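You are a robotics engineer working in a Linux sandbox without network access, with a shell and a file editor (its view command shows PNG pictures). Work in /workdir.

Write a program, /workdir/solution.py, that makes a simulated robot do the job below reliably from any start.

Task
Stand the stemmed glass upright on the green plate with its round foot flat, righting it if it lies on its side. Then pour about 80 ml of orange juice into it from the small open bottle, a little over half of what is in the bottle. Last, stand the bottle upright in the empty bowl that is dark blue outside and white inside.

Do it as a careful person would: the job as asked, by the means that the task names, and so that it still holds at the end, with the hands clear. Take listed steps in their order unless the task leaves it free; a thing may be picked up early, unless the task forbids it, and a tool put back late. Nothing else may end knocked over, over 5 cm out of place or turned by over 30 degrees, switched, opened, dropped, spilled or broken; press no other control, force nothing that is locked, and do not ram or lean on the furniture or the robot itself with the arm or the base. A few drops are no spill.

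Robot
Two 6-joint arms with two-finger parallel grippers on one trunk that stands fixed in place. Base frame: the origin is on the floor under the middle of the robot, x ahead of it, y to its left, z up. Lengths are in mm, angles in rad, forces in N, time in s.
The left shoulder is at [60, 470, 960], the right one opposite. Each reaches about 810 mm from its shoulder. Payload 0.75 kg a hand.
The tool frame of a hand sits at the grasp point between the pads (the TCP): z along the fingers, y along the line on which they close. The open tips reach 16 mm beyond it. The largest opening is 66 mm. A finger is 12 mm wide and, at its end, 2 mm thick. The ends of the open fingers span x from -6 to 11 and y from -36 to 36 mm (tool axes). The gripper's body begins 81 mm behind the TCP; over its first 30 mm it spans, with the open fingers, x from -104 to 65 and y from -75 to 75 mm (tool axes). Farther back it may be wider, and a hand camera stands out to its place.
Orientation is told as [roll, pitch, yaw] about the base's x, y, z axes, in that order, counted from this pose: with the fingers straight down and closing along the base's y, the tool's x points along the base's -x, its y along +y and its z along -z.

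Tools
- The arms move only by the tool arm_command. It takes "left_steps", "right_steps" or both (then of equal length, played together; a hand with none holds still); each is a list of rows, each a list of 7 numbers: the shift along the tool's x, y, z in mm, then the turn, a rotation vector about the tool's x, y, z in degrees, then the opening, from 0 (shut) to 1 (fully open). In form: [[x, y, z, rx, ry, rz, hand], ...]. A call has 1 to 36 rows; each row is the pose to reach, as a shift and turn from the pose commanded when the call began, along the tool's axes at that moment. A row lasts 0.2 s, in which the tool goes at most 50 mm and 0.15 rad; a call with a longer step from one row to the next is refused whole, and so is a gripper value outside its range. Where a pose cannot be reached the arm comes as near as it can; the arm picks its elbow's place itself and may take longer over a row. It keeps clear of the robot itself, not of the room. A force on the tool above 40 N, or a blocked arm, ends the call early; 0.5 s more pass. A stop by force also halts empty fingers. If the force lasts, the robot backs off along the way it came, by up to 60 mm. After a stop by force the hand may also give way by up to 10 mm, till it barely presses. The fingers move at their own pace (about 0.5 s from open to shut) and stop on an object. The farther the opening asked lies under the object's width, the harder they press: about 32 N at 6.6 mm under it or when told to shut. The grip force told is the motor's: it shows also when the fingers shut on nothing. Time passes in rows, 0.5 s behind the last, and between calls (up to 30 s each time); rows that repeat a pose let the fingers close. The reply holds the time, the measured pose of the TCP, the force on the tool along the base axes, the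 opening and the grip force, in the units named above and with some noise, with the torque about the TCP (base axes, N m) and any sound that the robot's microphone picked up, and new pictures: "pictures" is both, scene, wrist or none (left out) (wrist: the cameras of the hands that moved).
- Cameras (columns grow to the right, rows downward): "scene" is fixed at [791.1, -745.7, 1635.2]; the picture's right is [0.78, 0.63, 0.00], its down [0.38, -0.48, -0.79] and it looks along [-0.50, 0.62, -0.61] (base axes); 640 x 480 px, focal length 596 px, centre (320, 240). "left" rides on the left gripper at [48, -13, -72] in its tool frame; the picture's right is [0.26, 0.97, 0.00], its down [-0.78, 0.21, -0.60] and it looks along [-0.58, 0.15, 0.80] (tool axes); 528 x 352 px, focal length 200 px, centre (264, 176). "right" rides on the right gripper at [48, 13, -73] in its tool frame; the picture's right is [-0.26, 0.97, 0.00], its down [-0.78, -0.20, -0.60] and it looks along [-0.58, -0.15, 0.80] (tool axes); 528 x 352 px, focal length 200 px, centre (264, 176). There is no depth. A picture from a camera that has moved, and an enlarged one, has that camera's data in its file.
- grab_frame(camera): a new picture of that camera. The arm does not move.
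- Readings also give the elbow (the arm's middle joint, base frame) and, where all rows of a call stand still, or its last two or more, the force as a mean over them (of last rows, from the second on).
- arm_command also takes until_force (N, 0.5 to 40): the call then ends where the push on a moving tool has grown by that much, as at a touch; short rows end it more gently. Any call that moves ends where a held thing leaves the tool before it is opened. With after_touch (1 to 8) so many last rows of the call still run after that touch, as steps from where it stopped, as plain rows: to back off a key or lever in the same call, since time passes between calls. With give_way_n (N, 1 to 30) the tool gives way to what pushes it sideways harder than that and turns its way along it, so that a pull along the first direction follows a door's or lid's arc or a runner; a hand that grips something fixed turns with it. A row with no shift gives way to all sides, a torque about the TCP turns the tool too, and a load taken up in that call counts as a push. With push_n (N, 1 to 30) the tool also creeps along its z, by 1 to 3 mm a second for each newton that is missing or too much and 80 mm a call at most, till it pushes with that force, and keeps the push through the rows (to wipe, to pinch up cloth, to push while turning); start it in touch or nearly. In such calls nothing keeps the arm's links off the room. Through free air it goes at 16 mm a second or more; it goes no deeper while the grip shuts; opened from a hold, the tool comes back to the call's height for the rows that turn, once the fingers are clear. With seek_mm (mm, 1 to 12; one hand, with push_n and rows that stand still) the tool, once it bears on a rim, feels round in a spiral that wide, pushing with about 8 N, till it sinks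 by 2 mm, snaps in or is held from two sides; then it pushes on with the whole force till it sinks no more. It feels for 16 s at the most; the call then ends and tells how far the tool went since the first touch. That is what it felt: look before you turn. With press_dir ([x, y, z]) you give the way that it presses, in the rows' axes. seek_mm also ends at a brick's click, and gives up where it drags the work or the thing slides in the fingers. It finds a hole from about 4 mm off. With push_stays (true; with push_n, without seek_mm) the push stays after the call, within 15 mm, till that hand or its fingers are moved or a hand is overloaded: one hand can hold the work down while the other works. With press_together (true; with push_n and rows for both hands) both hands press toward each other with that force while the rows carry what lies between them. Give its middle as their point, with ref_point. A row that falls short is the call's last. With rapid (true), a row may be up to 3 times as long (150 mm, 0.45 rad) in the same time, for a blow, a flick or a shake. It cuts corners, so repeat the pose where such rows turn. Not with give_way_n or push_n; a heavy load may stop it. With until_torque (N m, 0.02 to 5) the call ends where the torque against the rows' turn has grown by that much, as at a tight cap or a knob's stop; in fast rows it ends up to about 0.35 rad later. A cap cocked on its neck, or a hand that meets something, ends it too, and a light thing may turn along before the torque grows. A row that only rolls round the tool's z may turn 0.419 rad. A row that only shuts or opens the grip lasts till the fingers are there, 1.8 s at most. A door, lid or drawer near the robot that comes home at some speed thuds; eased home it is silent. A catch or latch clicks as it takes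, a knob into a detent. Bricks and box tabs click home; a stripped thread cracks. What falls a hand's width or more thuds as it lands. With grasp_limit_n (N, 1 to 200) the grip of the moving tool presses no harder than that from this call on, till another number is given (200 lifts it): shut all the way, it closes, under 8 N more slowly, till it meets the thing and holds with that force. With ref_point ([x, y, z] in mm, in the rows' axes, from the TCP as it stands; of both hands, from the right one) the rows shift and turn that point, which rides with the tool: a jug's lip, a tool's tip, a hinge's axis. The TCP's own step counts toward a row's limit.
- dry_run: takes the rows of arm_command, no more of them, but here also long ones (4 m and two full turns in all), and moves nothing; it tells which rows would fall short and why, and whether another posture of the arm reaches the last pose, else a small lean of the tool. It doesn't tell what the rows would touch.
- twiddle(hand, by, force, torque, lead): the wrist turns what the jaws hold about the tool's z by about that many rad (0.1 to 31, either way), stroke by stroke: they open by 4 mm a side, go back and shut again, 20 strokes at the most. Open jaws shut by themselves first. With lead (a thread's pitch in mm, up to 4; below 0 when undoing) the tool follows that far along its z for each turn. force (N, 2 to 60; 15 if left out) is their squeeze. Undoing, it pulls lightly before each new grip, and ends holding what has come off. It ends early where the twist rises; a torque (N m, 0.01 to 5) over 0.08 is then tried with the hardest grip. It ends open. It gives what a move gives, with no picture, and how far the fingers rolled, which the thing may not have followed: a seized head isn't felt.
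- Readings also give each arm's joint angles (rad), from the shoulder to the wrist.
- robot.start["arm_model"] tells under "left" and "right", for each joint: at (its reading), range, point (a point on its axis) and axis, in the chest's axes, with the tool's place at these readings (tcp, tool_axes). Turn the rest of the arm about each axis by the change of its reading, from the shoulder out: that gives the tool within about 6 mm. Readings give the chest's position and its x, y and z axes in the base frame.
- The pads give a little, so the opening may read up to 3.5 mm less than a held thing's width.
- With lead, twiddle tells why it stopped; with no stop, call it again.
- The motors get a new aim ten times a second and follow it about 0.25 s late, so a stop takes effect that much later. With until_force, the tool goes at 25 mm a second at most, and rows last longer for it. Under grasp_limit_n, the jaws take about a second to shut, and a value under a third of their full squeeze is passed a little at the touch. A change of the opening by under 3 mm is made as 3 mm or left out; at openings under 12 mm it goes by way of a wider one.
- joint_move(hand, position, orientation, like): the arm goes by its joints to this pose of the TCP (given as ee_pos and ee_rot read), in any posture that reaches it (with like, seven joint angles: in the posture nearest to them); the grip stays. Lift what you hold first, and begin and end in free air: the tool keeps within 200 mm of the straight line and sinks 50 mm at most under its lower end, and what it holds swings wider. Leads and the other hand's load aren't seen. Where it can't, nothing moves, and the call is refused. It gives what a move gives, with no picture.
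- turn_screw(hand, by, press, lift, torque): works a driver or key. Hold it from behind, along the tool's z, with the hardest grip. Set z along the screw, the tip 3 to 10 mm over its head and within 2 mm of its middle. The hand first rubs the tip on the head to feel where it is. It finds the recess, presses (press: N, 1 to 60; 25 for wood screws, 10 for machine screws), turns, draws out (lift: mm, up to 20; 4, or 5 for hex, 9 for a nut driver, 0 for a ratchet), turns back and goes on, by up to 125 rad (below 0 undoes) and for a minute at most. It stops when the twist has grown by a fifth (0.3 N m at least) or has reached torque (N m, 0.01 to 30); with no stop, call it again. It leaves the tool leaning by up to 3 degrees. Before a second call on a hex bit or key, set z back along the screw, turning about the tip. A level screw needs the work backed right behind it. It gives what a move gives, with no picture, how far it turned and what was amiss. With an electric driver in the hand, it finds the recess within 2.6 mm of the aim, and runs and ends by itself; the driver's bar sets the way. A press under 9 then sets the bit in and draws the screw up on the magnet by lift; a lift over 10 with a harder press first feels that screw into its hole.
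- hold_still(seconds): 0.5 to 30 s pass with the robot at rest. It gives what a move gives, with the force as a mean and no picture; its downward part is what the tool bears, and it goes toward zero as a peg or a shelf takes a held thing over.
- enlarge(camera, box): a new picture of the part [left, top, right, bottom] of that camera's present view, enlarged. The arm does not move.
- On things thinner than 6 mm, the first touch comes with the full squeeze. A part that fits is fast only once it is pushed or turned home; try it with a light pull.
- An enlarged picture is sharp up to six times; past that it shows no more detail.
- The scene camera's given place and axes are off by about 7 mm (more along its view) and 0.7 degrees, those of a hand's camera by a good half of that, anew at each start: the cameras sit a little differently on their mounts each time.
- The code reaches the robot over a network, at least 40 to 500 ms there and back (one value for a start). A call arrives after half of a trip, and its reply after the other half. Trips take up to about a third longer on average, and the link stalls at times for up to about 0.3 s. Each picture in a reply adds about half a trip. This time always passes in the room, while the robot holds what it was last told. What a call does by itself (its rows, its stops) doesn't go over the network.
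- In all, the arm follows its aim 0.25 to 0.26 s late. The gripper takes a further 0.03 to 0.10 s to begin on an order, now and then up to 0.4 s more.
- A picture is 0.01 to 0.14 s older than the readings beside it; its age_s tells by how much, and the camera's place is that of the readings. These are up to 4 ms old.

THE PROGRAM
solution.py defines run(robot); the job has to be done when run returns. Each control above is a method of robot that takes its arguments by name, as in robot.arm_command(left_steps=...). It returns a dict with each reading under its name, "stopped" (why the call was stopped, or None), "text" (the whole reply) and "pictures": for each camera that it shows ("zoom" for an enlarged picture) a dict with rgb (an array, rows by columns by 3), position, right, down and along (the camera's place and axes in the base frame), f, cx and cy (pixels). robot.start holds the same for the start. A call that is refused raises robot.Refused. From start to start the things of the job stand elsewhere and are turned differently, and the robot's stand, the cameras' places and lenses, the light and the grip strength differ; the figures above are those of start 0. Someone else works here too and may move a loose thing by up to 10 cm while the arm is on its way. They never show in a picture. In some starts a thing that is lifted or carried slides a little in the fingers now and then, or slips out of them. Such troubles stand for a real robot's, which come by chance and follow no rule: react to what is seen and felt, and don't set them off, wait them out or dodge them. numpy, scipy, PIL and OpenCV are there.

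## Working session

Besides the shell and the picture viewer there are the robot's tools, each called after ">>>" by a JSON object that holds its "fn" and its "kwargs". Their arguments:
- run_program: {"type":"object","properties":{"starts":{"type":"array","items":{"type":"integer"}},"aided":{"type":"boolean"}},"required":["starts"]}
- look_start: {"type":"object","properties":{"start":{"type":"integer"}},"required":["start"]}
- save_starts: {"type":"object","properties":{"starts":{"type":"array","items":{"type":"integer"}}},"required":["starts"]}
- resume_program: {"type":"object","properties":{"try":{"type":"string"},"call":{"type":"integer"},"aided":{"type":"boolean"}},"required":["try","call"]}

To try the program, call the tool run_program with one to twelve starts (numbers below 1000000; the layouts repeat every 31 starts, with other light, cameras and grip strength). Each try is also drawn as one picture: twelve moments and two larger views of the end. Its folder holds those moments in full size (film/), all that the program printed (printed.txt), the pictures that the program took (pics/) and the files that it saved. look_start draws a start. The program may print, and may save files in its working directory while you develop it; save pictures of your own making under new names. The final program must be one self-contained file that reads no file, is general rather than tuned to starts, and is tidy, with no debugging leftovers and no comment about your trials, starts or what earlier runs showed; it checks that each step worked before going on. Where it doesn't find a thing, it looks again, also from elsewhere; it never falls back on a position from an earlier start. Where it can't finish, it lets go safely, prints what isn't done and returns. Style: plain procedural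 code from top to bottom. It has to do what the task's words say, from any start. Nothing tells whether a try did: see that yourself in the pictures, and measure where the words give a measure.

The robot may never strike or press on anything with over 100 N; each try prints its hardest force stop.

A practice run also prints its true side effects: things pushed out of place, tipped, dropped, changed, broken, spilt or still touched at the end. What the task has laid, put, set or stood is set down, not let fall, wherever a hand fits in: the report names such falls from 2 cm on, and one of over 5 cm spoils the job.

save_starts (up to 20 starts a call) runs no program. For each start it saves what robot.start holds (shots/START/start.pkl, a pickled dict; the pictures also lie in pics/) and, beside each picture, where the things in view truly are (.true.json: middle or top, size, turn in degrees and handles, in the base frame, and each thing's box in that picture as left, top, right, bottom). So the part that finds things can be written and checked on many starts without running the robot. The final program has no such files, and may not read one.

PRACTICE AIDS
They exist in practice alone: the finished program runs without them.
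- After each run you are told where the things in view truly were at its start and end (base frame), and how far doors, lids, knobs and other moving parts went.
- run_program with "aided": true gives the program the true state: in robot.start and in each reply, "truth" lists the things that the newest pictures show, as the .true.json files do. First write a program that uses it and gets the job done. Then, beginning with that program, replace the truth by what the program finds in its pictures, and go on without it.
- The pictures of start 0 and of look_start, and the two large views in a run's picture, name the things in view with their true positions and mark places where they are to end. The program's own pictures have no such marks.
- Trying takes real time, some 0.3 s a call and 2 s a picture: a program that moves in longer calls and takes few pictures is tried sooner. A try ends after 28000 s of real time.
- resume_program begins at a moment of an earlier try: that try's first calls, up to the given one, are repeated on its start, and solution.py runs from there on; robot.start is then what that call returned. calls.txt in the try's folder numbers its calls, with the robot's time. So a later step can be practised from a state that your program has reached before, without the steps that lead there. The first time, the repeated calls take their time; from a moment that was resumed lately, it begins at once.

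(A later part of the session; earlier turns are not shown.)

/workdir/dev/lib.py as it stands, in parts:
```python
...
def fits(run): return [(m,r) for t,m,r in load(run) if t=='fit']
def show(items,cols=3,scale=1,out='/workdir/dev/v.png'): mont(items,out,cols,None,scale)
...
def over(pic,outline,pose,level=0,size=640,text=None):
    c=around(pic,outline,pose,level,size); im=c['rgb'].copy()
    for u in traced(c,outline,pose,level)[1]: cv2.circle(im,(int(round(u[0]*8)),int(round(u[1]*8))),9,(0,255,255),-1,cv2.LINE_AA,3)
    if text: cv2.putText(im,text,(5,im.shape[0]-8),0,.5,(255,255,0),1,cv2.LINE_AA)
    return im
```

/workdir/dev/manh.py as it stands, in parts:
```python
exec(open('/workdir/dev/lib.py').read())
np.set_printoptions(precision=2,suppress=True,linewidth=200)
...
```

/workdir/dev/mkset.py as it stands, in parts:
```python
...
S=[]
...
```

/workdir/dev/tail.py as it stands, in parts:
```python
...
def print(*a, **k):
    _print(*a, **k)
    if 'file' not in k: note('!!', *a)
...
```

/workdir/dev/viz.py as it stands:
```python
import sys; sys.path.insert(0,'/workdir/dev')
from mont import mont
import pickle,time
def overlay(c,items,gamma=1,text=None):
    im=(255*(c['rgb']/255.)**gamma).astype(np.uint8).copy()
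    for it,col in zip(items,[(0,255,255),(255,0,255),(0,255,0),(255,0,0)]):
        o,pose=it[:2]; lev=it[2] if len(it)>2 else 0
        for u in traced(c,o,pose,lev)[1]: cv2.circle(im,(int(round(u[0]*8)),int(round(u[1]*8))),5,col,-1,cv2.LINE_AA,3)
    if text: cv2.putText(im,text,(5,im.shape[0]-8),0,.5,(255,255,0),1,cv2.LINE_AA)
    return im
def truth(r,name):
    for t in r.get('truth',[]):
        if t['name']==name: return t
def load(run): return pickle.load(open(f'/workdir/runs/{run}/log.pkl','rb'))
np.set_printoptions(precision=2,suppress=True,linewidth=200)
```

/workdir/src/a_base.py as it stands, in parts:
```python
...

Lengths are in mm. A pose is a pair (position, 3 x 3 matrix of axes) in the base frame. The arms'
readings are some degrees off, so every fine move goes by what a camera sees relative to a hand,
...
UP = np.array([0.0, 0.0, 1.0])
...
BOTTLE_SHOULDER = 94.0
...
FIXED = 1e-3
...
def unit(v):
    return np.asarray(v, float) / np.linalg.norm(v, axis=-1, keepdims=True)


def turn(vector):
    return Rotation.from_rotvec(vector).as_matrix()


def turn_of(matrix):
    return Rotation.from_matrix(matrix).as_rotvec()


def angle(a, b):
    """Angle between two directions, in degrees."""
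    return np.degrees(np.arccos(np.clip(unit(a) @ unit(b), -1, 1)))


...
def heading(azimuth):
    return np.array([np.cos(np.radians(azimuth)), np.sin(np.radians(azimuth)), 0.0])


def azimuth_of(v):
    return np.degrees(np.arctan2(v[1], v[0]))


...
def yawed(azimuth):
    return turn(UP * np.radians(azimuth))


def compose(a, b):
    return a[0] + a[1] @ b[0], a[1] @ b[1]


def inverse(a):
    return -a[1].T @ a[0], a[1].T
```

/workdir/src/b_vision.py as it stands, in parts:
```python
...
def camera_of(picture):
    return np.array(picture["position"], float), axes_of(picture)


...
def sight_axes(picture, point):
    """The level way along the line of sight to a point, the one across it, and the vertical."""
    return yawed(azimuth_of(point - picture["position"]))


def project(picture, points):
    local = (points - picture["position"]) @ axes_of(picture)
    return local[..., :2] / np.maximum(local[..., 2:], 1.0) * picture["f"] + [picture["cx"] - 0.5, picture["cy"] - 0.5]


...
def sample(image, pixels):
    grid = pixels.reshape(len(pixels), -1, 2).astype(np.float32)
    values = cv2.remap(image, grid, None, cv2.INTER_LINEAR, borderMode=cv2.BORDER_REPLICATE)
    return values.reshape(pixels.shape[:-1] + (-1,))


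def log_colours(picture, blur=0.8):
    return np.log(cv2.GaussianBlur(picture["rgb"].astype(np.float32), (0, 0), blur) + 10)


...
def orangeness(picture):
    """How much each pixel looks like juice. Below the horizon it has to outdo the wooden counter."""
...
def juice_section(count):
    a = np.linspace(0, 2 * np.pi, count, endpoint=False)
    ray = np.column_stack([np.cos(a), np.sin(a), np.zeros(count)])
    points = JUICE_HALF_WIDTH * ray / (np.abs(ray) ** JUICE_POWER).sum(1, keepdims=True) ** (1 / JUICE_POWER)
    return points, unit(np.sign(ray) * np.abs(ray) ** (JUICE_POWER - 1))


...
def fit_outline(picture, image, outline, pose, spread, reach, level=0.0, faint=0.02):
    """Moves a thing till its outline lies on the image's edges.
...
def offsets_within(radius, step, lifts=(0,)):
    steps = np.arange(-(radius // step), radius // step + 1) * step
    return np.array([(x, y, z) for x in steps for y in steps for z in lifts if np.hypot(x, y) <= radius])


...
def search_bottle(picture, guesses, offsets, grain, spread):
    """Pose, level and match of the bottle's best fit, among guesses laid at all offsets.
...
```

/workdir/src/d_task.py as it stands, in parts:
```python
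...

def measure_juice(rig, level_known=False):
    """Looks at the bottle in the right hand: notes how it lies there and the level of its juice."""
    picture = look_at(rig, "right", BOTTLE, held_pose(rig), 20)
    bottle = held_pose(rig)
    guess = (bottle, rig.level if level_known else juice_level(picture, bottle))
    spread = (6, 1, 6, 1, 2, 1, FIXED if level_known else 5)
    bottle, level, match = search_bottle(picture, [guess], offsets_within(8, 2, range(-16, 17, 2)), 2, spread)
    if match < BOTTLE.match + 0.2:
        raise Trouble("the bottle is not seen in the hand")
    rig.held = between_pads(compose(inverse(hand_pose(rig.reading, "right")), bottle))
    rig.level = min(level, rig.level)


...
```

View /workdir/dev/v.png

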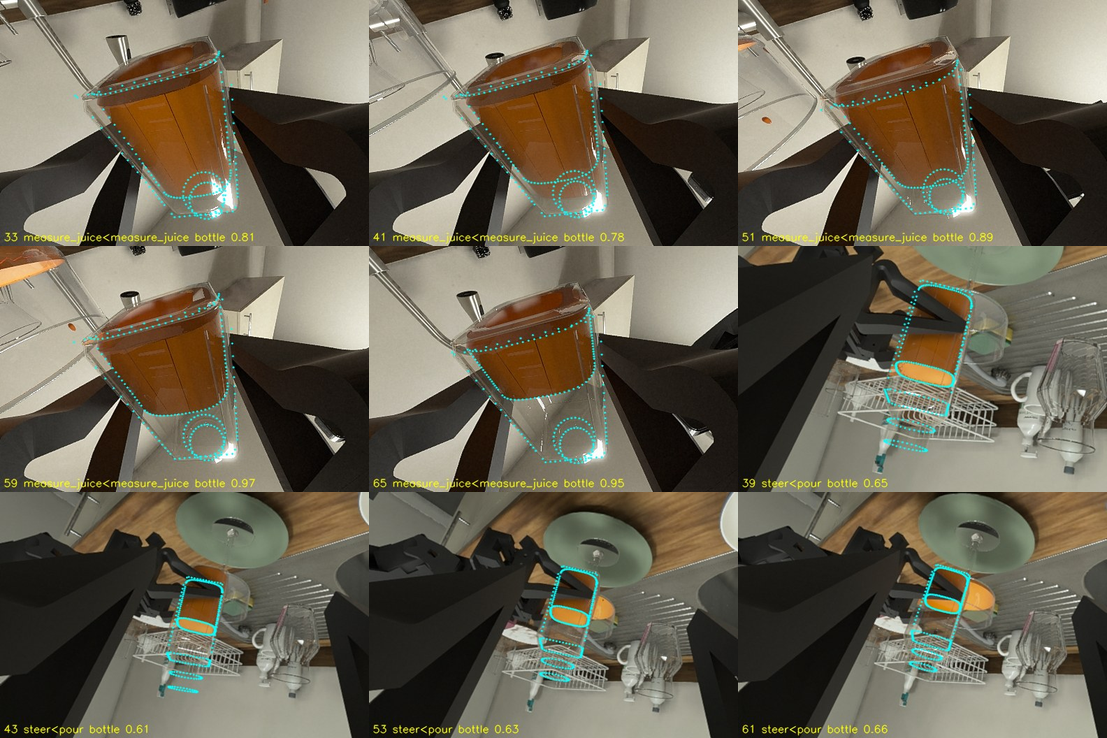

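```bash
cd /workdir && cat > dev/t1.py <<'EOF'
exec(open('/workdir/dev/lib.py').read())
items=[]
for run in ['016_start1','016_start4','021_start1','021_start2','021_start4']:
    for m,r in fits(run):
        if not m['who'].startswith('measure_juice') or r is None: continue
        pic=m['picture']; pose=r['pose']
        eye=(pic['position']-pose[0])@pose[1]
        ys=np.arange(-30,30.1,.5); zs=np.arange(100,-15,-.5)
        k=np.argmax([unit(eye*[1,1,0])@heading(a) for a in (0,90,180,270)])
        R=yawed(90*k)
        P=np.array([[(23.2,y,z) for y in ys] for z in zs])@R.T
        im=sample(pic['rgb'].astype(np.float32),project(pic,pose[0]+P@pose[1].T)).astype(np.uint8).copy()
        for z in (2.5,r['level']): cv2.line(im,(0,int((100-z)*2)),(8,int((100-z)*2)),(0,255,255))
        cv2.putText(im,'%s %d'%(run[1:3]+run[-1],m['v']),(2,12),0,.4,(255,255,0)); cv2.putText(im,'%.1f'%r['level'],(2,26),0,.4,(255,255,0))
        items.append(im)
print(len(items))
show(items,9,1.1)
EOF
python dev/t1.py
```

```text
17
```

View /workdir/dev/v.png

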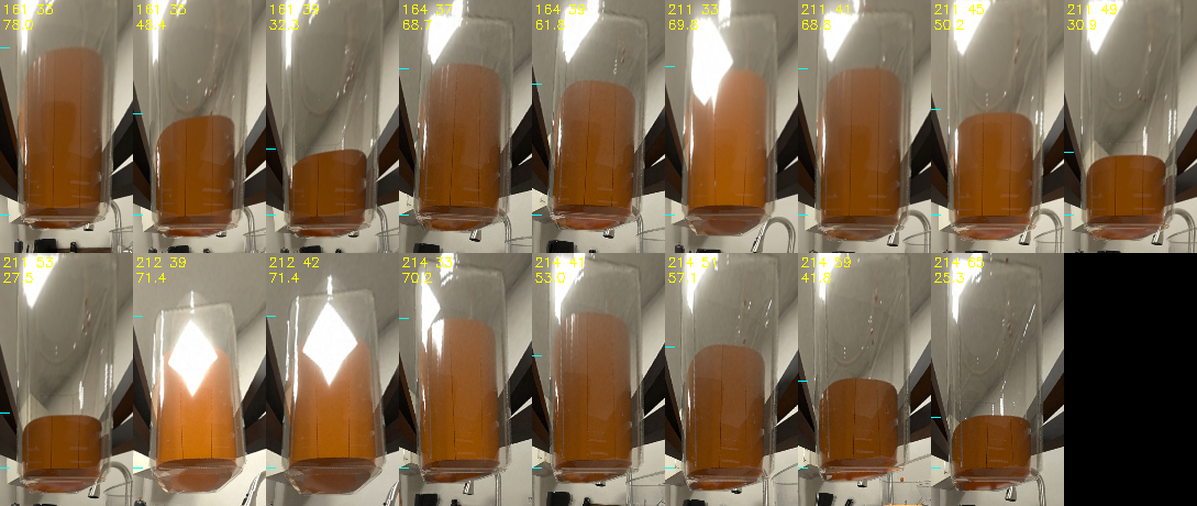

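```bash
cd /workdir && cat > dev/t2.py <<'EOF'
exec(open('/workdir/dev/lib.py').read())
np.set_printoptions(precision=2,suppress=True,linewidth=250)
items=[]
for run,vs in [('021_start1',[33,53]),('021_start2',[39]),('021_start4',[41,65])]:
    for m,r in fits(run):
        if m['v'] not in vs: continue
        pic=m['picture']; pose=r['pose']
        eye=(pic['position']-pose[0])@pose[1]
        zs=np.arange(-6,90,3.)
        k=np.argmax([unit(eye*[1,1,0])@heading(a) for a in (0,90,180,270)])
        P=np.array([[(23.2,y,z) for y in (8,10,12)] for z in zs])@yawed(90*k).T
        c=sample(log_colours(pic),project(pic,pose[0]+P@pose[1].T)).mean(1)
        print(run,m['v'],eye.round(1),pic['rgb'].shape,pic['f']); print(' r-b',c[:,0]-c[:,2]); print(' r-g',c[:,0]-c[:,1]); print(' r  ',c[:,0])
        items+= [pic['rgb'], np.repeat((orangeness(pic)*255).astype(np.uint8)[...,None],3,2)]
show(items,4,.6)
EOF
python dev/t2.py
```

```text
021_start1 33 [-63.5  11.2 -15.7] (352, 528, 3) 200.5
 r-b [0.12 0.33 0.53 0.6  1.2  2.17 1.69 1.86 1.82 1.74 1.46 1.3  1.21 1.06 1.04 0.95 0.92 0.88 0.84 0.79 0.74 0.7  0.66 0.63 0.53 0.27 0.21 0.21 0.21 0.2  0.2  0.19]
 r-g [0.03 0.16 0.28 0.3  0.53 0.57 0.54 0.55 0.55 0.55 0.52 0.5  0.48 0.45 0.45 0.42 0.42 0.4  0.39 0.37 0.35 0.34 0.33 0.31 0.26 0.1  0.07 0.07 0.07 0.06 0.06 0.05]
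 r   [5.35 4.91 4.69 4.77 4.61 4.99 5.01 4.99 5.   5.   5.01 5.01 5.01 5.03 5.03 5.04 5.05 5.05 5.06 5.06 5.07 5.08 5.1  5.09 5.08 4.98 4.96 4.97 5.   5.01 5.02 5.02]
021_start1 53 [-64.1  11.6 -18. ] (352, 528, 3) 200.5
 r-b [0.32 0.74 1.01 1.58 1.81 2.   1.56 1.82 1.71 1.65 1.19 0.24 0.22 0.2  0.2  0.2  0.22 0.22 0.23 0.24 0.24 0.25 0.24 0.24 0.29 0.27 0.25 0.25 0.26 0.25 0.24 0.23]
 r-g [0.17 0.4  0.5  0.54 0.57 0.59 0.55 0.57 0.56 0.55 0.49 0.09 0.07 0.06 0.06 0.06 0.07 0.07 0.08 0.07 0.08 0.08 0.08 0.08 0.12 0.1  0.09 0.09 0.1  0.09 0.08 0.07]
 r   [5.   4.82 4.74 4.79 4.76 4.75 4.76 4.74 4.72 4.73 4.75 5.1  5.07 5.08 5.06 5.04 4.97 4.97 4.89 4.84 4.76 4.72 4.75 4.79 4.78 4.83 4.87 4.87 4.87 4.88 4.9  4.9 ]
021_start2 39 [-69.    9.4 -15.4] (352, 528, 3) 200.5
 r-b [0.26 0.66 0.56 0.5  1.06 2.07 1.56 1.76 1.7  1.58 1.29 1.2  1.05 0.93 0.83 0.76 0.69 0.62 0.54 0.46 0.32 0.2  0.14 0.14 0.14 0.15 0.15 0.16 0.18 0.17 0.17 0.17]
 r-g [0.12 0.34 0.3  0.25 0.5  0.55 0.52 0.53 0.53 0.53 0.49 0.48 0.45 0.42 0.39 0.36 0.34 0.31 0.28 0.24 0.17 0.08 0.04 0.04 0.04 0.04 0.04 0.04 0.05 0.05 0.05 0.05]
 r   [5.24 4.9  4.89 4.93 4.8  5.25 5.28 5.27 5.27 5.28 5.29 5.28 5.28 5.3  5.3  5.31 5.32 5.34 5.37 5.39 5.4  5.28 5.24 5.23 5.22 5.22 5.23 5.26 5.12 5.11 5.11 5.11]
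021_start4 41 [-59.   14.4  -9.7] (352, 528, 3) 200.5
 r-b [0.13 0.12 0.4  1.03 0.87 1.89 1.77 1.66 1.54 1.51 1.58 1.45 1.25 1.18 1.03 0.83 0.77 0.72 0.68 0.64 0.61 0.58 0.56 0.52 0.49 0.41 0.25 0.21 0.2  0.2  0.2  0.2 ]
 r-g [0.03 0.03 0.19 0.44 0.41 0.56 0.56 0.54 0.53 0.52 0.54 0.52 0.48 0.48 0.44 0.37 0.36 0.34 0.33 0.31 0.3  0.28 0.27 0.25 0.24 0.19 0.08 0.06 0.06 0.06 0.06 0.05]
 r   [5.32 5.34 4.75 4.64 4.73 4.82 4.81 4.8  4.8  4.78 4.77 4.77 4.78 4.78 4.79 4.82 4.84 4.85 4.86 4.86 4.87 4.89 4.88 4.88 4.88 4.89 4.89 4.89 4.9  4.91 4.92 4.93]
021_start4 65 [-58.4  14.9 -13.7] (352, 528, 3) 200.5
 r-b [0.13 0.56 1.32 1.09 1.9  1.86 1.73 1.5  1.5  1.55 1.39 0.19 0.19 0.18 0.19 0.19 0.2  0.21 0.22 0.22 0.22 0.22 0.22 0.18 0.22 0.22 0.21 0.21 0.2  0.21 0.2  0.2 ]
 r-g [0.03 0.34 0.59 0.48 0.57 0.59 0.57 0.53 0.53 0.55 0.53 0.05 0.05 0.05 0.05 0.06 0.05 0.06 0.07 0.06 0.06 0.06 0.06 0.05 0.07 0.06 0.06 0.06 0.06 0.06 0.06 0.06]
 r   [5.2  4.72 4.68 4.78 4.72 4.71 4.69 4.69 4.68 4.65 4.65 5.06 5.05 5.01 5.   4.95 4.91 4.86 4.82 4.77 4.72 4.75 4.73 4.87 4.75 4.78 4.81 4.82 4.84 4.84 4.85 4.87]
```

View /workdir/dev/v.png

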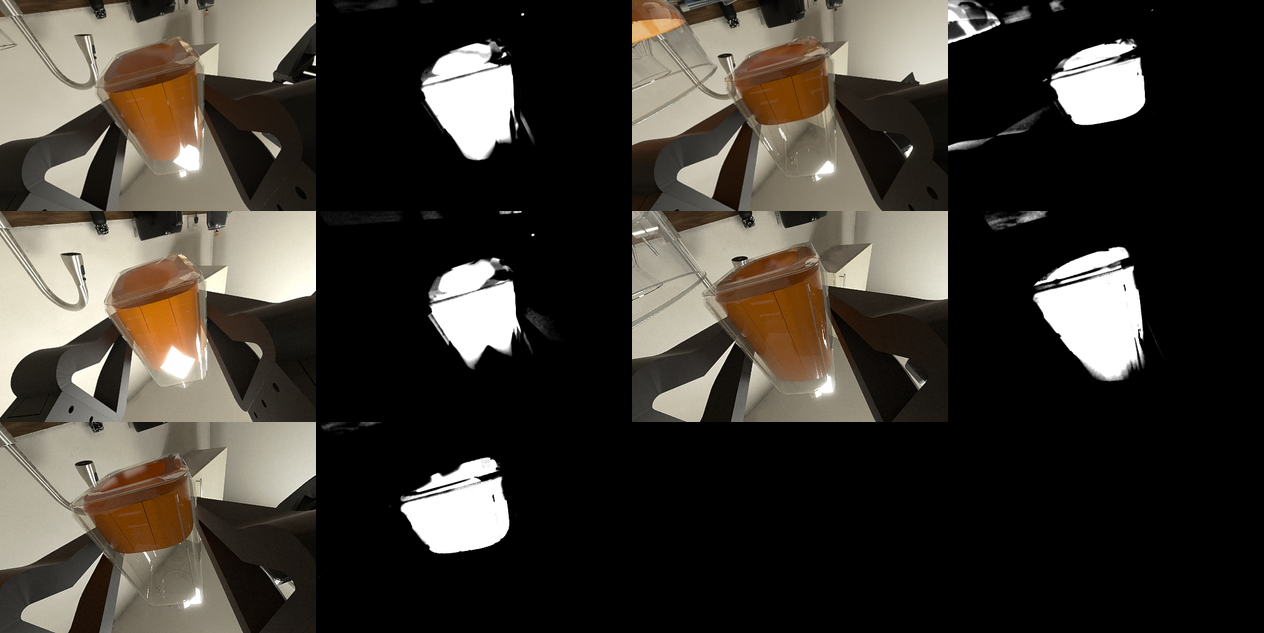

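```bash
cd /workdir && cat > dev/t3.py <<'EOF'
exec(open('/workdir/dev/lib.py').read())
import os
np.set_printoptions(precision=1,suppress=True,linewidth=250)
for s in sorted(int(x) for x in os.listdir('shots') if x.isdigit()):
    st=pickle.load(open(f'shots/{s}/start.pkl','rb')); p=st['pictures']['scene']; d=np.array(p['position'])-[420,-120,1080]
    print(s,np.array(p['position']).round(),'az %.0f el %.0f d %.0f f %.0f'%(azimuth_of(d),90-angle(d,UP),np.linalg.norm(d),p['f']),project(p,np.array([420,-120,1200.])).round(),end=' | ' if s%2 else '\n')
print()
for run in ['021_start1','021_start2','021_start4']:
    for m,r in fits(run):
        if not m['who'].startswith('measure_juice'): continue
        pic=m['picture']; g=m['args'][0][0]; S=sight_axes(pic,g[0][0]); out=[]
        for a in (-12,-6,0,6,12):
            R=turn(np.radians(a)*S[:,1]); c=g[0][0]+g[0][1][:,2]*20
            pose=(c+R@(g[0][0]-c),R@g[0][1])
            f=search_bottle(pic,[(pose,r['level'])],offsets_within(8,2,range(-16,17,2)),2,(6,1,6,1,6,1,8))
            out.append('%.1f/%.0f/%.2f'%(np.degrees(turn_of(f[0][1]@g[0][1].T))@S[:,1],f[1],f[2]))
        print(run,m['v'],out)
EOF
python dev/t3.py
```

```text
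0 [ 791. -746. 1635.] az -59 el 37 d 915 f 596 [392. 172.]
1 [ 716. -649. 1806.] az -61 el 50 d 945 f 527 [379. 198.] | 2 [ 790. -592. 1909.] az -52 el 54 d 1023 f 517 [364. 199.]
3 [ 874. -495. 1950.] az -40 el 56 d 1051 f 521 [347. 193.] | 4 [ 952. -586. 1690.] az -41 el 41 d 933 f 522 [358. 173.]
5 [ 152.  547. 1985.] az 112 el 52 d 1156 f 456 [297. 236.] | 6 [ 980.  118. 1931.] az 23 el 54 d 1046 f 486 [273. 248.]
7 [ 411. -651. 1888.] az -91 el 57 d 967 f 491 [370. 225.] | 8 [ 899. -443. 1861.] az -34 el 54 d 972 f 595 [350. 216.]
9 [ 960. -241. 1925.] az -13 el 57 d 1010 f 489 [328. 236.] | 10 [ 350. -590. 1974.] az -98 el 62 d 1013 f 508 [294. 231.]
11 [ 731. -512. 2009.] az -52 el 62 d 1055 f 534 [388. 220.] | 12 [-136. -374. 1897.] az -155 el 53 d 1020 f 539 [298. 238.]
13 [ 954.  385. 1874.] az 43 el 47 d 1082 f 648 [258. 274.] | 14 [ 478.  612. 1905.] az 85 el 48 d 1105 f 414 [289. 206.]
16 [ 610. -753. 1782.] az -73 el 47 d 964 f 519 [413. 194.]
17 [ 736. -628. 1855.] az -58 el 52 d 979 f 518 [399. 217.] | 18 [ 484.  622. 1904.] az 85 el 48 d 1111 f 444 [275. 214.]
19 [ 738. -650. 1799.] az -59 el 49 d 948 f 522 [378. 200.] | 20 [  82.  677. 1864.] az 113 el 42 d 1168 f 409 [300. 195.]
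21 [ 813. -704. 1815.] az -56 el 46 d 1017 f 536 [392. 177.] | 22 [ 962. -425. 1830.] az -29 el 50 d 975 f 546 [353. 218.]
23 [ 577.  532. 1989.] az 76 el 54 d 1129 f 504 [266. 247.] | 24 [ 575.  626. 1944.] az 78 el 49 d 1152 f 511 [291. 234.]
25 [ 583. -871. 1652.] az -78 el 37 d 958 f 573 [359. 148.] | 26 [ 186. -532. 1944.] az -120 el 61 d 986 f 619 [315. 242.]
27 [ 857. -549. 1842.] az -44 el 51 d 978 f 612 [383. 209.] | 28 [ 580.  582. 1920.] az 77 el 49 d 1107 f 432 [254. 208.]
29 [ 589. -650. 1861.] az -72 el 55 d 958 f 511 [373. 207.] | 30 [  16. -504. 1922.] az -136 el 56 d 1009 f 538 [336. 229.]
31 [ 961. -804. 2046.] az -52 el 48 d 1301 f 659 [353. 214.] | 32 [ 484.  639. 1888.] az 85 el 47 d 1111 f 459 [264. 217.]
33 [ 801.  523. 1952.] az 59 el 49 d 1149 f 529 [278. 226.] | 34 [ 130. -547. 1937.] az -124 el 59 d 1000 f 601 [268. 241.]
35 [ 739. -695. 1742.] az -61 el 45 d 933 f 518 [377. 182.] | 36 [ 344.  724. 1864.] az 95 el 43 d 1155 f 514 [269. 237.]
37 [ 642. -764. 1704.] az -71 el 42 d 924 f 546 [388. 186.] | 38 [ 974. -287. 1881.] az -17 el 54 d 988 f 540 [319. 225.]

021_start1 33 ['5.4/73/0.75', '5.8/74/0.74', '6.1/75/0.74', '8.3/85/0.75', '8.2/66/0.66']
021_start1 41 ['-3.6/73/0.88', '-1.3/74/0.82', '-0.6/76/0.84', '6.2/69/0.82', '4.1/85/0.80']
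021_start1 45 ['2.7/48/0.93', '2.4/57/0.93', '6.4/39/0.96', '4.3/50/0.97', '5.0/55/0.86']
021_start1 49 ['-5.0/34/1.08', '-4.7/34/1.07', '-3.7/35/1.03', '1.8/29/0.99', '16.9/11/1.18']
021_start1 53 ['-6.2/30/1.08', '-5.5/31/1.07', '-4.0/32/1.03', '-2.8/31/0.99', '33.5/18/1.09']
021_start2 39 ['-16.3/64/0.44', '6.9/65/0.50', '9.2/75/0.59', '9.8/77/0.59', '14.8/71/0.60']
021_start2 42 ['-11.2/70/0.45', '7.4/65/0.51', '8.2/73/0.60', '9.1/75/0.60', '15.6/73/0.61']
021_start4 33 ['-1.6/73/0.82', '4.4/83/0.83', '4.0/77/0.86', '4.2/77/0.85', '6.2/63/0.79']
021_start4 41 ['-2.6/64/0.77', '3.6/75/0.75', '2.7/56/0.74', '3.3/54/0.73', '4.1/59/0.72']
021_start4 51 ['1.0/60/0.89', '3.2/60/0.90', '4.2/58/0.89', '3.9/61/0.90', '4.3/62/0.90']
021_start4 59 ['-2.8/40/1.00', '-2.4/40/1.00', '-0.8/38/0.94', '0.9/39/0.93', '1.6/40/0.92']
021_start4 65 ['-3.5/27/0.96', '-2.6/28/0.93', '-1.7/29/0.96', '-0.8/25/0.95', '21.7/10/1.15']
```

```bash
cd /workdir && cat > dev/t4.py <<'EOF'
exec(open('/workdir/dev/lib.py').read())
np.set_printoptions(precision=1,suppress=True,linewidth=250)
items=[]
for run in ['016_start1','016_start4','021_start1','021_start4']:
    for m,r in fits(run):
        if not (m['who'].startswith('steer') and m['outline'].startswith('bottle')): continue
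        pic=m['picture']; g=m['args'][0]; g=g[len(g)//2]; t0=time.time()
        pose=g[0]
        f=search_bottle(pic,[(pose,l) for l in np.arange(16,80,8.)],offsets_within(24,3,range(-24,25,3)),3,(20,20,20,4,FIXED,4,6))
        t=m['truth']['juice bottle']
        print(run,m['v'],m['who'][6:],'z %.0f'%(f[0][0][2]-900),'was %.1f now %.1f m %.2f'%(r['level'],f[1],f[2]),(f[0][0]+64*f[0][1][:,2]-t['centre']).round(),'%.1fs'%(time.time()-t0))
        if run.startswith('021'): items.append(over(pic,bottle_outline,f[0],f[1],400,'%d %.1f'%(m['v'],f[1])))
show(items,8,.8)
EOF
python dev/t4.py
```

```text
016_start1 26 pour z 242 was 71.1 now 70.6 m 0.68 [16. -9.  2.] 0.7s
016_start1 28 pour z 210 was 70.8 now 69.6 m 0.68 [ 18. -10.   3.] 0.8s
016_start1 30 pour z 167 was 71.9 now 70.6 m 0.67 [18. -9.  2.] 0.8s
016_start1 32 pour z 165 was 71.8 now 71.5 m 0.66 [16. -6.  1.] 0.8s
016_start1 37 pour z 162 was 42.9 now 46.2 m 0.64 [17. -9.  2.] 0.7s
016_start1 46 stand_in z 115 was 26.7 now 30.1 m 0.87 [-3. -4.  7.] 0.7s
016_start1 48 stand_in z 54 was 26.3 now 35.3 m 0.73 [ 14.  15. -15.] 0.8s
016_start1 50 stand_in z 84 was 26.2 now 26.6 m 0.66 [-18. -20.  19.] 0.8s
016_start1 52 stand_in z 69 was 26.6 now 30.4 m 0.65 [-7. -9.  6.] 0.8s
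016_start1 54 stand_in z 90 was 26.8 now 26.3 m 0.71 [-17. -18.  17.] 0.8s
016_start1 56 stand_in z 19 was 26.4 now 35.3 m 0.52 [-12. -12.   6.] 0.8s
016_start1 59 stand_in z 122 was 26.2 now 30.1 m 0.71 [-10.  -5.   9.] 0.7s
016_start1 61 stand_in z 75 was 26.2 now 32.3 m 0.84 [-2. -1.  1.] 0.6s
016_start1 63 stand_in z -2 was 26.5 now 31.0 m 0.57 [ 10.  13. -12.] 0.6s
016_start1 65 stand_in z -10 was 26.2 now 29.8 m 0.58 [ 20.  27. -22.] 0.6s
016_start1 67 stand_in z 15 was 26.0 now 26.1 m 0.56 [ 7. 10. -3.] 0.6s
016_start1 69 stand_in z 19 was 26.5 now 12.9 m 0.59 [ 9. 16. -5.] 0.6s
016_start1 71 stand_in z 25 was 26.3 now 28.0 m 0.61 [-3. -2.  5.] 0.6s
016_start1 73 stand_in z 24 was 26.5 now 32.2 m 0.57 [1. 3. 3.] 0.6s
016_start1 75 stand_in z 15 was 26.1 now 20.0 m 0.56 [3. 5. 1.] 0.6s
016_start1 77 stand_in z 37 was 26.1 now 31.7 m 0.74 [-4. -3.  2.] 0.6s
016_start1 80 stand_in z 113 was 26.6 now 31.5 m 0.75 [-4.  3.  3.] 0.6s
016_start1 82 stand_in z 75 was 26.1 now 32.5 m 0.81 [ 0.  1. -1.] 0.6s
016_start1 84 stand_in z 18 was 26.4 now 28.1 m 0.62 [-7. -6.  7.] 0.6s
016_start1 86 stand_in z 17 was 26.4 now 8.6 m 0.58 [11. 17.  7.] 0.6s
016_start4 30 pour z 235 was 69.7 now 70.2 m 0.76 [7. 0. 0.] 0.6s
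016_start4 32 pour z 239 was 70.1 now 36.6 m 0.76 [14. -5. 33.] 0.6s
016_start4 34 pour z 208 was 70.2 now 70.7 m 0.79 [10.  0.  0.] 0.6s
016_start4 36 pour z 163 was 70.2 now 70.8 m 0.72 [ 9.  0. -0.] 0.7s
016_start4 41 pour z 158 was 62.7 now 61.3 m 0.74 [7. 1. 1.] 0.6s
016_start4 43 pour z 163 was 62.9 now 63.6 m 0.64 [10. -4. -3.] 0.7s
016_start4 45 pour z 164 was 62.3 now 62.9 m 0.62 [ 8. -1. -1.] 0.7s
016_start4 47 pour z 155 was 63.1 now 65.0 m 0.68 [14. -8. -6.] 0.7s
016_start4 49 pour z 172 was 62.5 now 58.4 m 0.53 [8. 1. 4.] 0.7s
016_start4 51 pour z 172 was 62.6 now 10.7 m 0.60 [ 5.  0. 11.] 0.7s
016_start4 53 pour z 158 was 62.2 now 19.9 m 0.58 [7. 1. 3.] 0.6s
016_start4 55 pour z 159 was 63.1 now 63.3 m 0.62 [12. -5. -3.] 0.6s
016_start4 57 pour z 156 was 62.4 now 7.3 m 0.62 [ 18. -12.  -4.] 0.6s
016_start4 59 pour z 151 was 62.8 now 68.3 m 0.63 [ 17. -17. -11.] 0.6s
021_start1 35 pour z 242 was 69.8 now 69.6 m 0.84 [ 15. -11.   1.] 0.6s
021_start1 37 pour z 227 was 69.8 now 47.2 m 0.70 [ 26. -28.  21.] 0.6s
021_start1 39 pour z 161 was 69.8 now 70.3 m 0.70 [ 18. -10.   0.] 0.6s
021_start1 43 pour z 155 was 68.8 now 70.8 m 0.71 [ 19. -12.  -0.] 0.6s
021_start1 47 pour z 154 was 50.2 now 49.7 m 0.75 [18. -9.  0.] 0.6s
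021_start1 51 pour z 153 was 30.9 now 31.4 m 0.66 [ 21. -10.  -1.] 0.6s
021_start1 60 stand_in z 110 was 27.5 now 26.8 m 0.86 [-2. -3.  4.] 0.6s
021_start1 62 stand_in z 84 was 27.5 now 26.5 m 0.80 [-1.  0.  3.] 0.6s
021_start1 64 stand_in z 47 was 27.5 now 20.8 m 0.77 [-0.  2.  6.] 0.6s
021_start4 35 pour z 233 was 70.2 now 69.2 m 0.75 [ 7. -0.  1.] 0.6s
021_start4 37 pour z 205 was 70.2 now 70.6 m 0.71 [9. 0. 1.] 0.6s
021_start4 39 pour z 161 was 70.2 now 70.9 m 0.65 [ 9. -1. -0.] 0.6s
021_start4 43 pour z 155 was 53.0 now 70.8 m 0.74 [10. -4. -1.] 0.6s
021_start4 45 pour z 181 was 53.0 now 28.8 m 0.67 [ 17. -15.  35.] 0.7s
021_start4 47 pour z 157 was 53.0 now 70.5 m 0.59 [12. -0. -1.] 0.7s
021_start4 49 pour z 178 was 53.0 now 30.5 m 0.71 [ 16. -14.  34.] 0.7s
021_start4 53 pour z 141 was 53.0 now 55.7 m 0.72 [12. -1.  1.] 0.6s
021_start4 55 pour z 167 was 53.0 now 54.8 m 0.63 [9. 5. 4.] 0.7s
021_start4 57 pour z 184 was 53.0 now 19.5 m 0.62 [ 17. -13.  32.] 0.7s
021_start4 61 pour z 148 was 41.8 now 37.1 m 0.60 [10. -1.  1.] 0.6s
021_start4 63 pour z 153 was 41.8 now 46.9 m 0.63 [ 33. -32. -23.] 0.7s
021_start4 72 stand_in z 125 was 25.3 now 24.7 m 0.95 [ 7. -7.  5.] 0.6s
021_start4 74 stand_in z 86 was 25.3 now 24.0 m 0.91 [ 5. -8.  6.] 0.7s
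021_start4 76 stand_in z 41 was 25.3 now 24.6 m 0.79 [ 6. -7.  6.] 0.7s
021_start4 78 stand_in z 40 was 25.3 now 24.3 m 0.81 [ 6. -6.  5.] 0.8s
```

View /workdir/dev/v.png

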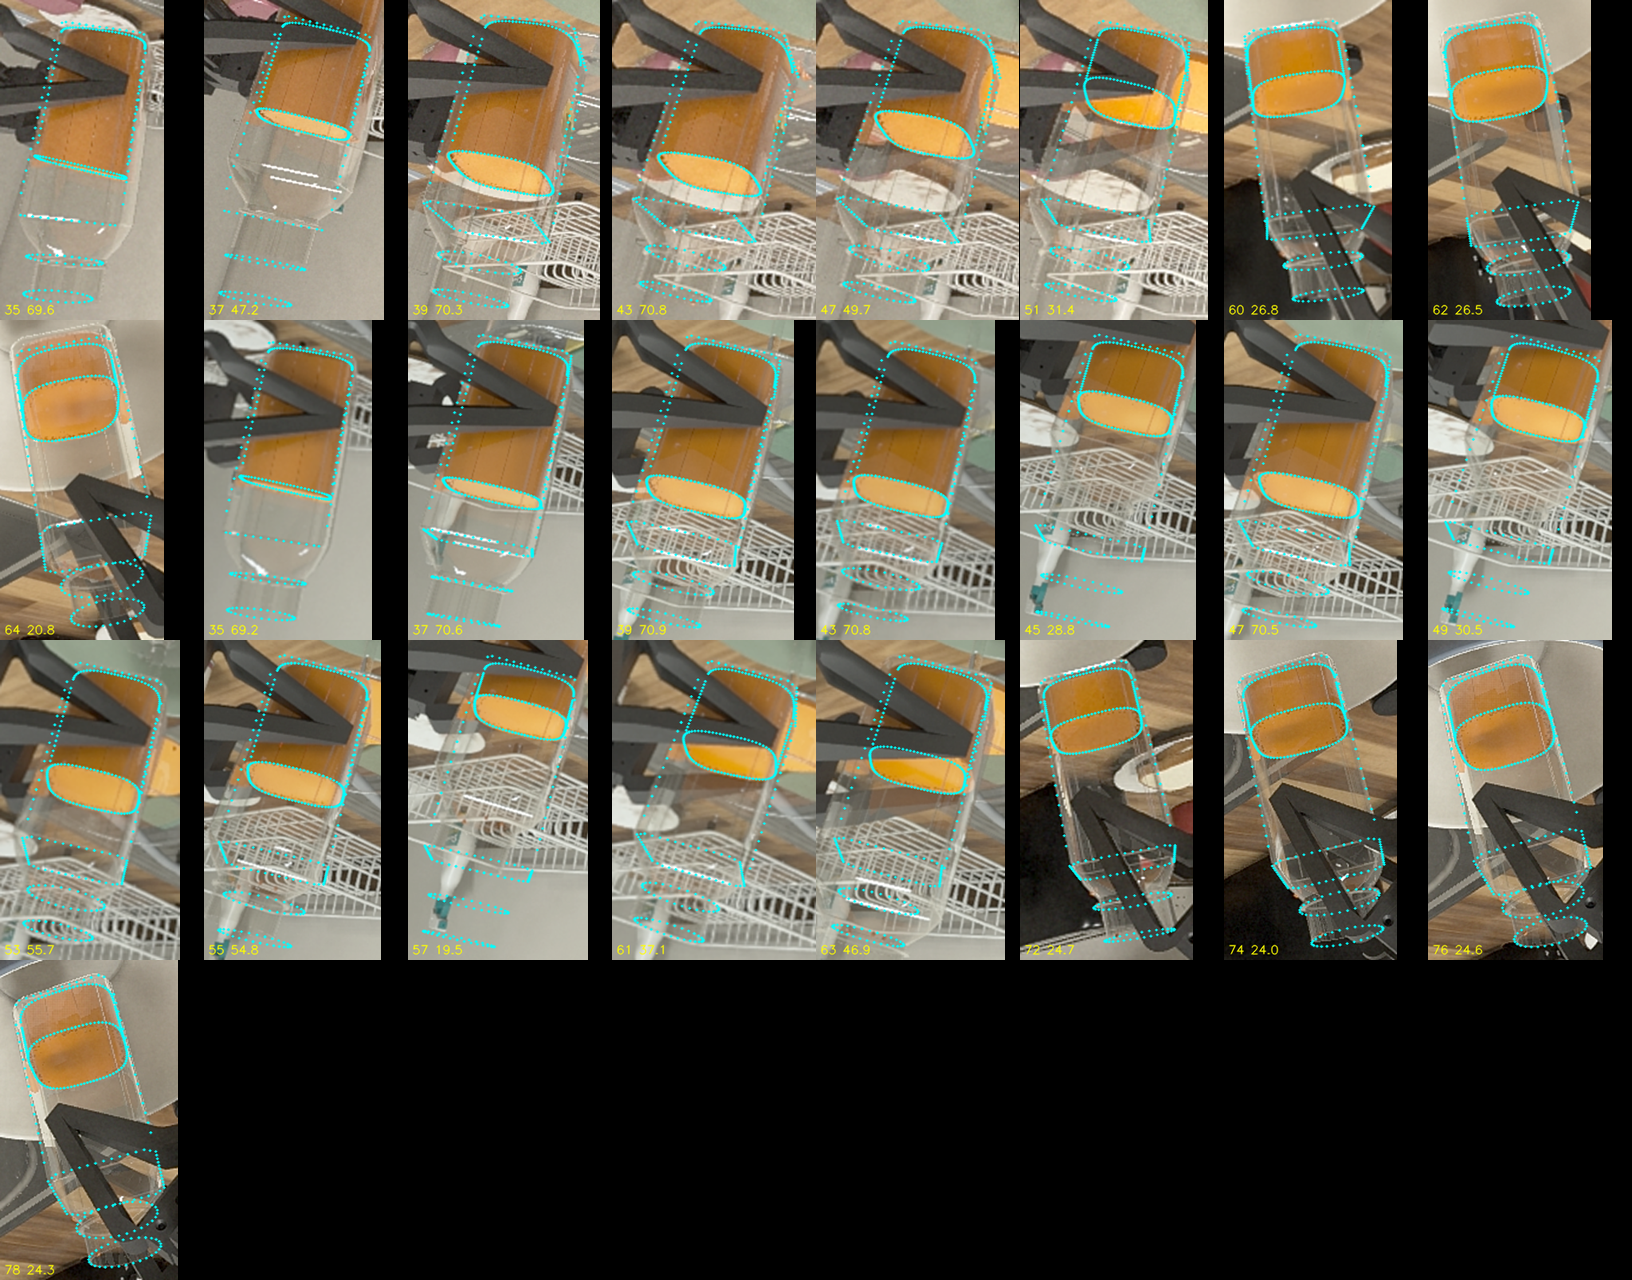

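```bash
cd /workdir && cat > dev/t5.py <<'EOF'
exec(open('/workdir/dev/lib.py').read())
np.set_printoptions(precision=2,suppress=True,linewidth=250)
S=[]
for run in ['016_start4','021_start1','021_start2','021_start4']:
    for m,r in fits(run):
        if m['outline'].startswith('bottle') and (m['who'].startswith(('seek_bottle','pick_bottle','take<take_bottle')) or m['who'].startswith('steer')) and r['match']>.68 and m['picture']['position'][2]>r['pose'][0][2]+r['level']: S.append((m,r))
print(len(S))
for fl in (2.5,3.5,4.5,5.5,6.5):
    JUICE_FLOOR=fl; out={}
    for m,r in S:
        pic=m['picture']; im=log_colours(pic)
        f=fit_outline(pic,im,bottle_outline,(r['pose'][0]-UP*(fl-2.5),r['pose'][1]),(20,20,20,4,FIXED,4,3),2,r['level']+fl-2.5,0.03)
        out.setdefault(m['who'][:11],[]).append((f[2],f[1]-r['level']))
    print(fl,{k:np.mean(v,0).round(3).tolist() for k,v in out.items()})
EOF
python dev/t5.py
```

```text
32
2.5 {'seek_bottle': [0.544, 0.05], 'pick_bottle': [0.495, 0.096], 'take<take_b': [0.46, 0.428], 'steer<pour': [0.468, 0.193], 'steer<stand': [0.528, -0.676]}
3.5 {'seek_bottle': [0.536, 0.097], 'pick_bottle': [0.484, 0.371], 'take<take_b': [0.465, 0.315], 'steer<pour': [0.465, 0.711], 'steer<stand': [0.532, 0.241]}
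4.5 {'seek_bottle': [0.514, -0.131], 'pick_bottle': [0.475, 0.546], 'take<take_b': [0.456, 0.255], 'steer<pour': [0.456, 1.08], 'steer<stand': [0.52, 0.935]}
5.5 {'seek_bottle': [0.507, 0.103], 'pick_bottle': [0.475, 0.445], 'take<take_b': [0.446, 0.72], 'steer<pour': [0.446, 1.709], 'steer<stand': [0.506, 2.211]}
6.5 {'seek_bottle': [0.504, 0.232], 'pick_bottle': [0.48, 0.409], 'take<take_b': [0.407, 4.957], 'steer<pour': [0.437, 3.631], 'steer<stand': [0.499, 3.22]}
```

```bash
cd /workdir && cat > dev/t6.py <<'EOF'
exec(open('/workdir/dev/lib.py').read())
items=[]
for run in ['016_start1','016_start4','021_start1','021_start2','021_start4']:
    for m,r in fits(run):
        if not m['who'].startswith('measure_juice') or r is None: continue
        pic=m['picture']; pose=r['pose']
        eye=(pic['position']-pose[0])@pose[1]
        ys=np.arange(-25,25.1,.25); zs=np.arange(18,-14,-.2)
        k=np.argmax([unit(eye*[1,1,0])@heading(a) for a in (0,90,180,270)])
        P=np.array([[(23.2,y,z) for y in ys] for z in zs])@yawed(90*k).T
        u=project(pic,pose[0]+P@pose[1].T)
        im=sample(pic['rgb'].astype(np.float32),u).astype(np.uint8).copy()
        mk=np.repeat((sample(orangeness(pic),u)*255).astype(np.uint8),3,2)[:,60:140]
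        c=np.median(sample(log_colours(pic),u)[:,60:140],axis=1)
        pl=np.zeros((len(zs),100,3),np.uint8)
        for i in range(len(zs)):
            pl[i,int(np.clip((c[i,0]-c[i,2])*40,0,99))]=(255,255,0); pl[i,int(np.clip((c[i,0]-4.4)*90,0,99))]=(255,80,80); pl[i,int(np.clip((c[i,1]-3.9)*90,0,99))]=(80,255,80)
        im=np.hstack([im,mk,pl]); cv2.putText(im,'%s %d %.0f'%(run[1:3]+run[-1],m['v'],eye[2]),(2,12),0,.4,(255,255,0))
        items.append(im)
show(items,4,1)
EOF
python dev/t6.py
```

```text
(no output)
```

View /workdir/dev/v.png

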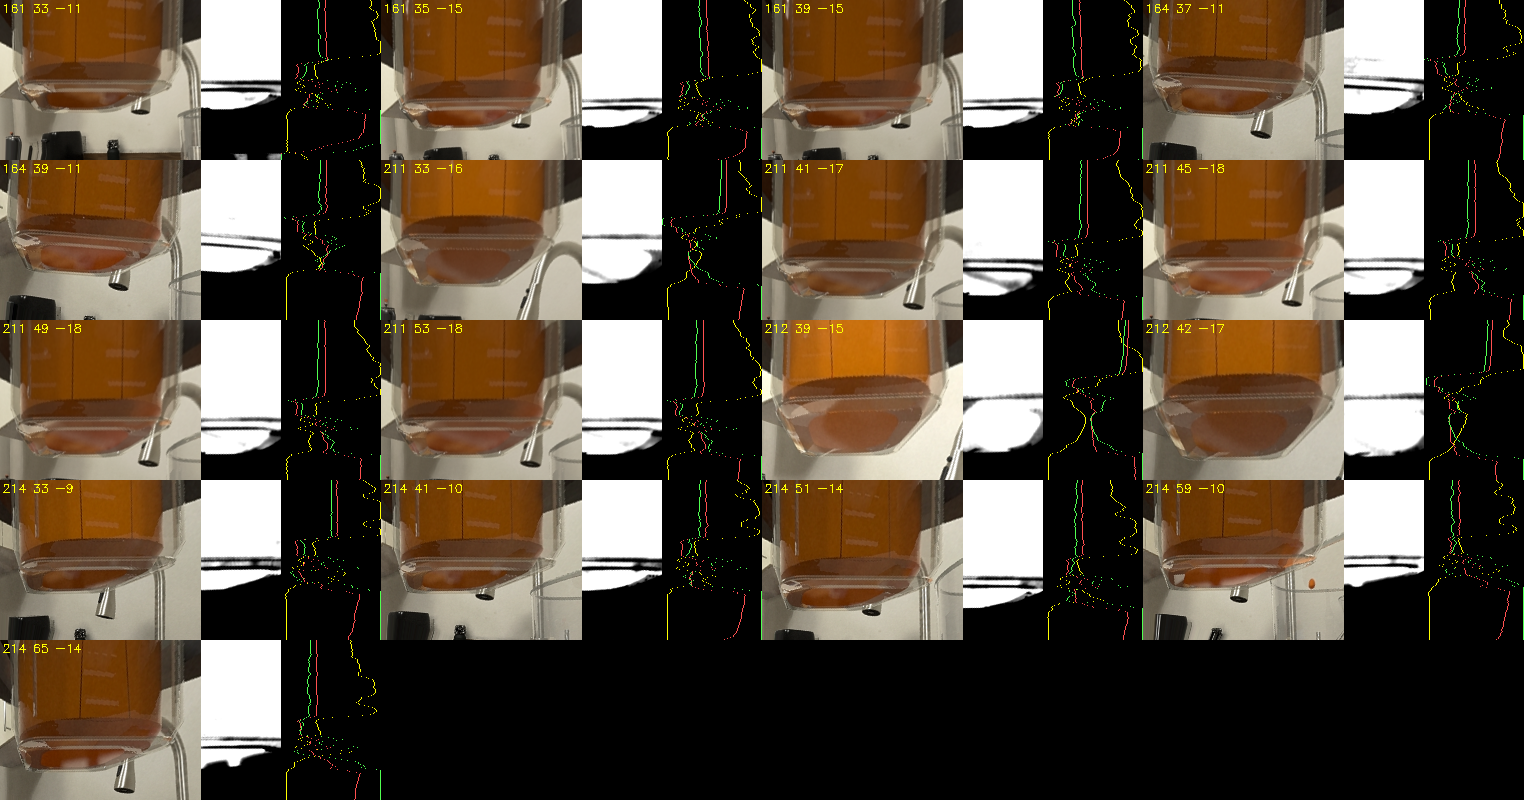

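```bash
cd /workdir && cat > dev/t7.py <<'EOF'
exec(open('/workdir/dev/lib.py').read())
def juice_column(picture, bottle):
    section, normals = juice_section(88)
    eye = (picture["position"] - bottle[0]) @ bottle[1]
    near = section[normals @ unit(eye * [1, 1, 0]) > 0.7]
    heights = np.arange(-20, BOTTLE_SHOULDER + 20, 0.1)
    pixels = project(picture, bottle[0] + (near + heights[:, None, None] * UP) @ bottle[1].T)
    tint = np.median(sample(log_colours(picture), pixels) @ [1, 0, -1], axis=1)
    orange = np.percentile(sample(orangeness(picture), pixels)[..., 0], 80, axis=1)
    floor = (tint > 0.75 * tint.max()).argmax()
    return heights[floor], heights[floor + np.cumsum(orange[floor:] - 0.5).argmax()]
def pitched(pose, deg, h):
    R=turn([0,np.radians(deg),0]); m=UP*h
    return compose(pose,(m-R@m,R))
def measure(picture,bottle,known):
    out=[]
    for it in range(4 if known else 2):
        floor,top=juice_column(picture,bottle)
        guess=((bottle[0]+bottle[1][:,2]*(floor-JUICE_FLOOR),bottle[1]),top-floor+JUICE_FLOOR)
        bottle,_,match=search_bottle(picture,[guess],offsets_within(6,2),2,(6,1,3,FIXED,FIXED,FIXED,5))
        floor,top=juice_column(picture,bottle); level=top-floor+JUICE_FLOOR
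        out.append('%.1f(%.2f)'%(level,match))
        if known and it<3:
            c=[(abs(np.diff(juice_column(picture,pitched(bottle,a,25)))[0]+JUICE_FLOOR-known),a) for a in np.arange(-12,12,1.)]
            a=min(c)[1]; out.append('p%.0f'%a); bottle=pitched(bottle,a,25)
    return bottle,level,out
ref={'016_start1':[70.6,46.2,31],'016_start4':[70.4,62],'021_start1':[69.8,69.8,49.7,31.4,27.7],'021_start2':[71.4,71.4],'021_start4':[70.2,70.5,55.2,37.1,25.1]}
for run in ref:
    k=0; held=None
    for m,r in fits(run):
        if not m['who'].startswith('measure_juice') or r is None: continue
        pic=m['picture']; cam=camera_of(pic); t0=time.time()
        g=m['args'][0]; g=g[len(g)//2][0]
        if held is not None: g=compose(cam,held)
        b,l,out=measure(pic,g,ref[run][0] if k==0 else 0)
        held=compose(inverse(cam),b)
        print(run,m['v'],'ref',ref[run][k],'err %.1f'%(l-ref[run][k]),out,((cam[0]-b[0])@b[1]).round(1),'%.1fs'%(time.time()-t0)); k+=1
EOF
python dev/t7.py
```

```text
016_start1 33 ref 70.6 err -3.7 ['89.6(0.40)', 'p-10', '67.4(0.60)', 'p2', '67.4(0.63)', 'p2', '66.9(0.65)'] [-70.8   9.7  -7.2] 1.9s
016_start1 35 ref 46.2 err -1.3 ['40.4(0.69)', '44.9(0.80)'] [-69.   10.   -5.4] 0.4s
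016_start1 39 ref 31 err -2.1 ['28.9(0.73)', '28.9(0.73)'] [-65.1  10.8 -11.1] 0.4s
016_start4 37 ref 70.4 err 0.4 ['64.9(0.57)', 'p4', '67.8(0.79)', 'p1', '69.1(0.78)', 'p1', '70.8(0.78)'] [-61.3  13.1 -16.1] 1.8s
016_start4 39 ref 62 err -0.5 ['61.5(0.87)', '61.5(0.88)'] [-61.4  13.2 -17.9] 0.4s
021_start1 33 ref 69.8 err 0.0 ['59.8(0.52)', 'p6', '65.9(0.72)', 'p2', '69.8(0.68)', 'p0', '69.8(0.68)'] [-60.2  10.7 -20.9] 1.7s
021_start1 41 ref 69.8 err 14.9 ['83.5(0.77)', '84.7(0.79)'] [-63.5  13.3 -16.2] 0.4s
021_start1 45 ref 49.7 err 2.1 ['51.9(0.90)', '51.8(0.90)'] [-60.7  11.  -19.6] 0.4s
021_start1 49 ref 31.4 err -0.6 ['30.8(0.91)', '30.8(0.91)'] [-61.4  10.9 -19.9] 0.4s
021_start1 53 ref 27.7 err -0.3 ['27.4(0.91)', '27.4(0.91)'] [-61.5  10.9 -20. ] 0.4s
021_start2 39 ref 71.4 err -4.8 ['48.2(0.37)', 'p11', '54.5(0.61)', 'p11', '78.1(0.42)', 'p-2', '66.6(0.51)'] [-52.3   9.9 -23.1] 1.7s
021_start2 42 ref 71.4 err -2.5 ['69.2(0.45)', '68.9(0.45)'] [-51.5  10.3 -28.2] 0.4s
021_start4 33 ref 70.2 err 0.5 ['69.2(0.72)', 'p1', '66.9(0.70)', 'p2', '70.7(0.81)', 'p0', '70.7(0.81)'] [-57.4  14.3 -14.5] 1.8s
021_start4 41 ref 70.5 err 0.5 ['71.0(0.72)', '71.0(0.72)'] [-57.4  14.3 -14.2] 0.4s
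021_start4 51 ref 55.2 err 2.9 ['58.1(0.86)', '58.1(0.86)'] [-57.5  14.3 -14.4] 0.4s
021_start4 59 ref 37.1 err 2.2 ['39.3(0.90)', '39.3(0.90)'] [-57.3  14.2 -14.1] 0.4s
021_start4 65 ref 25.1 err 1.2 ['26.3(0.91)', '26.3(0.91)'] [-57.7  14.2 -14.4] 0.4s
```

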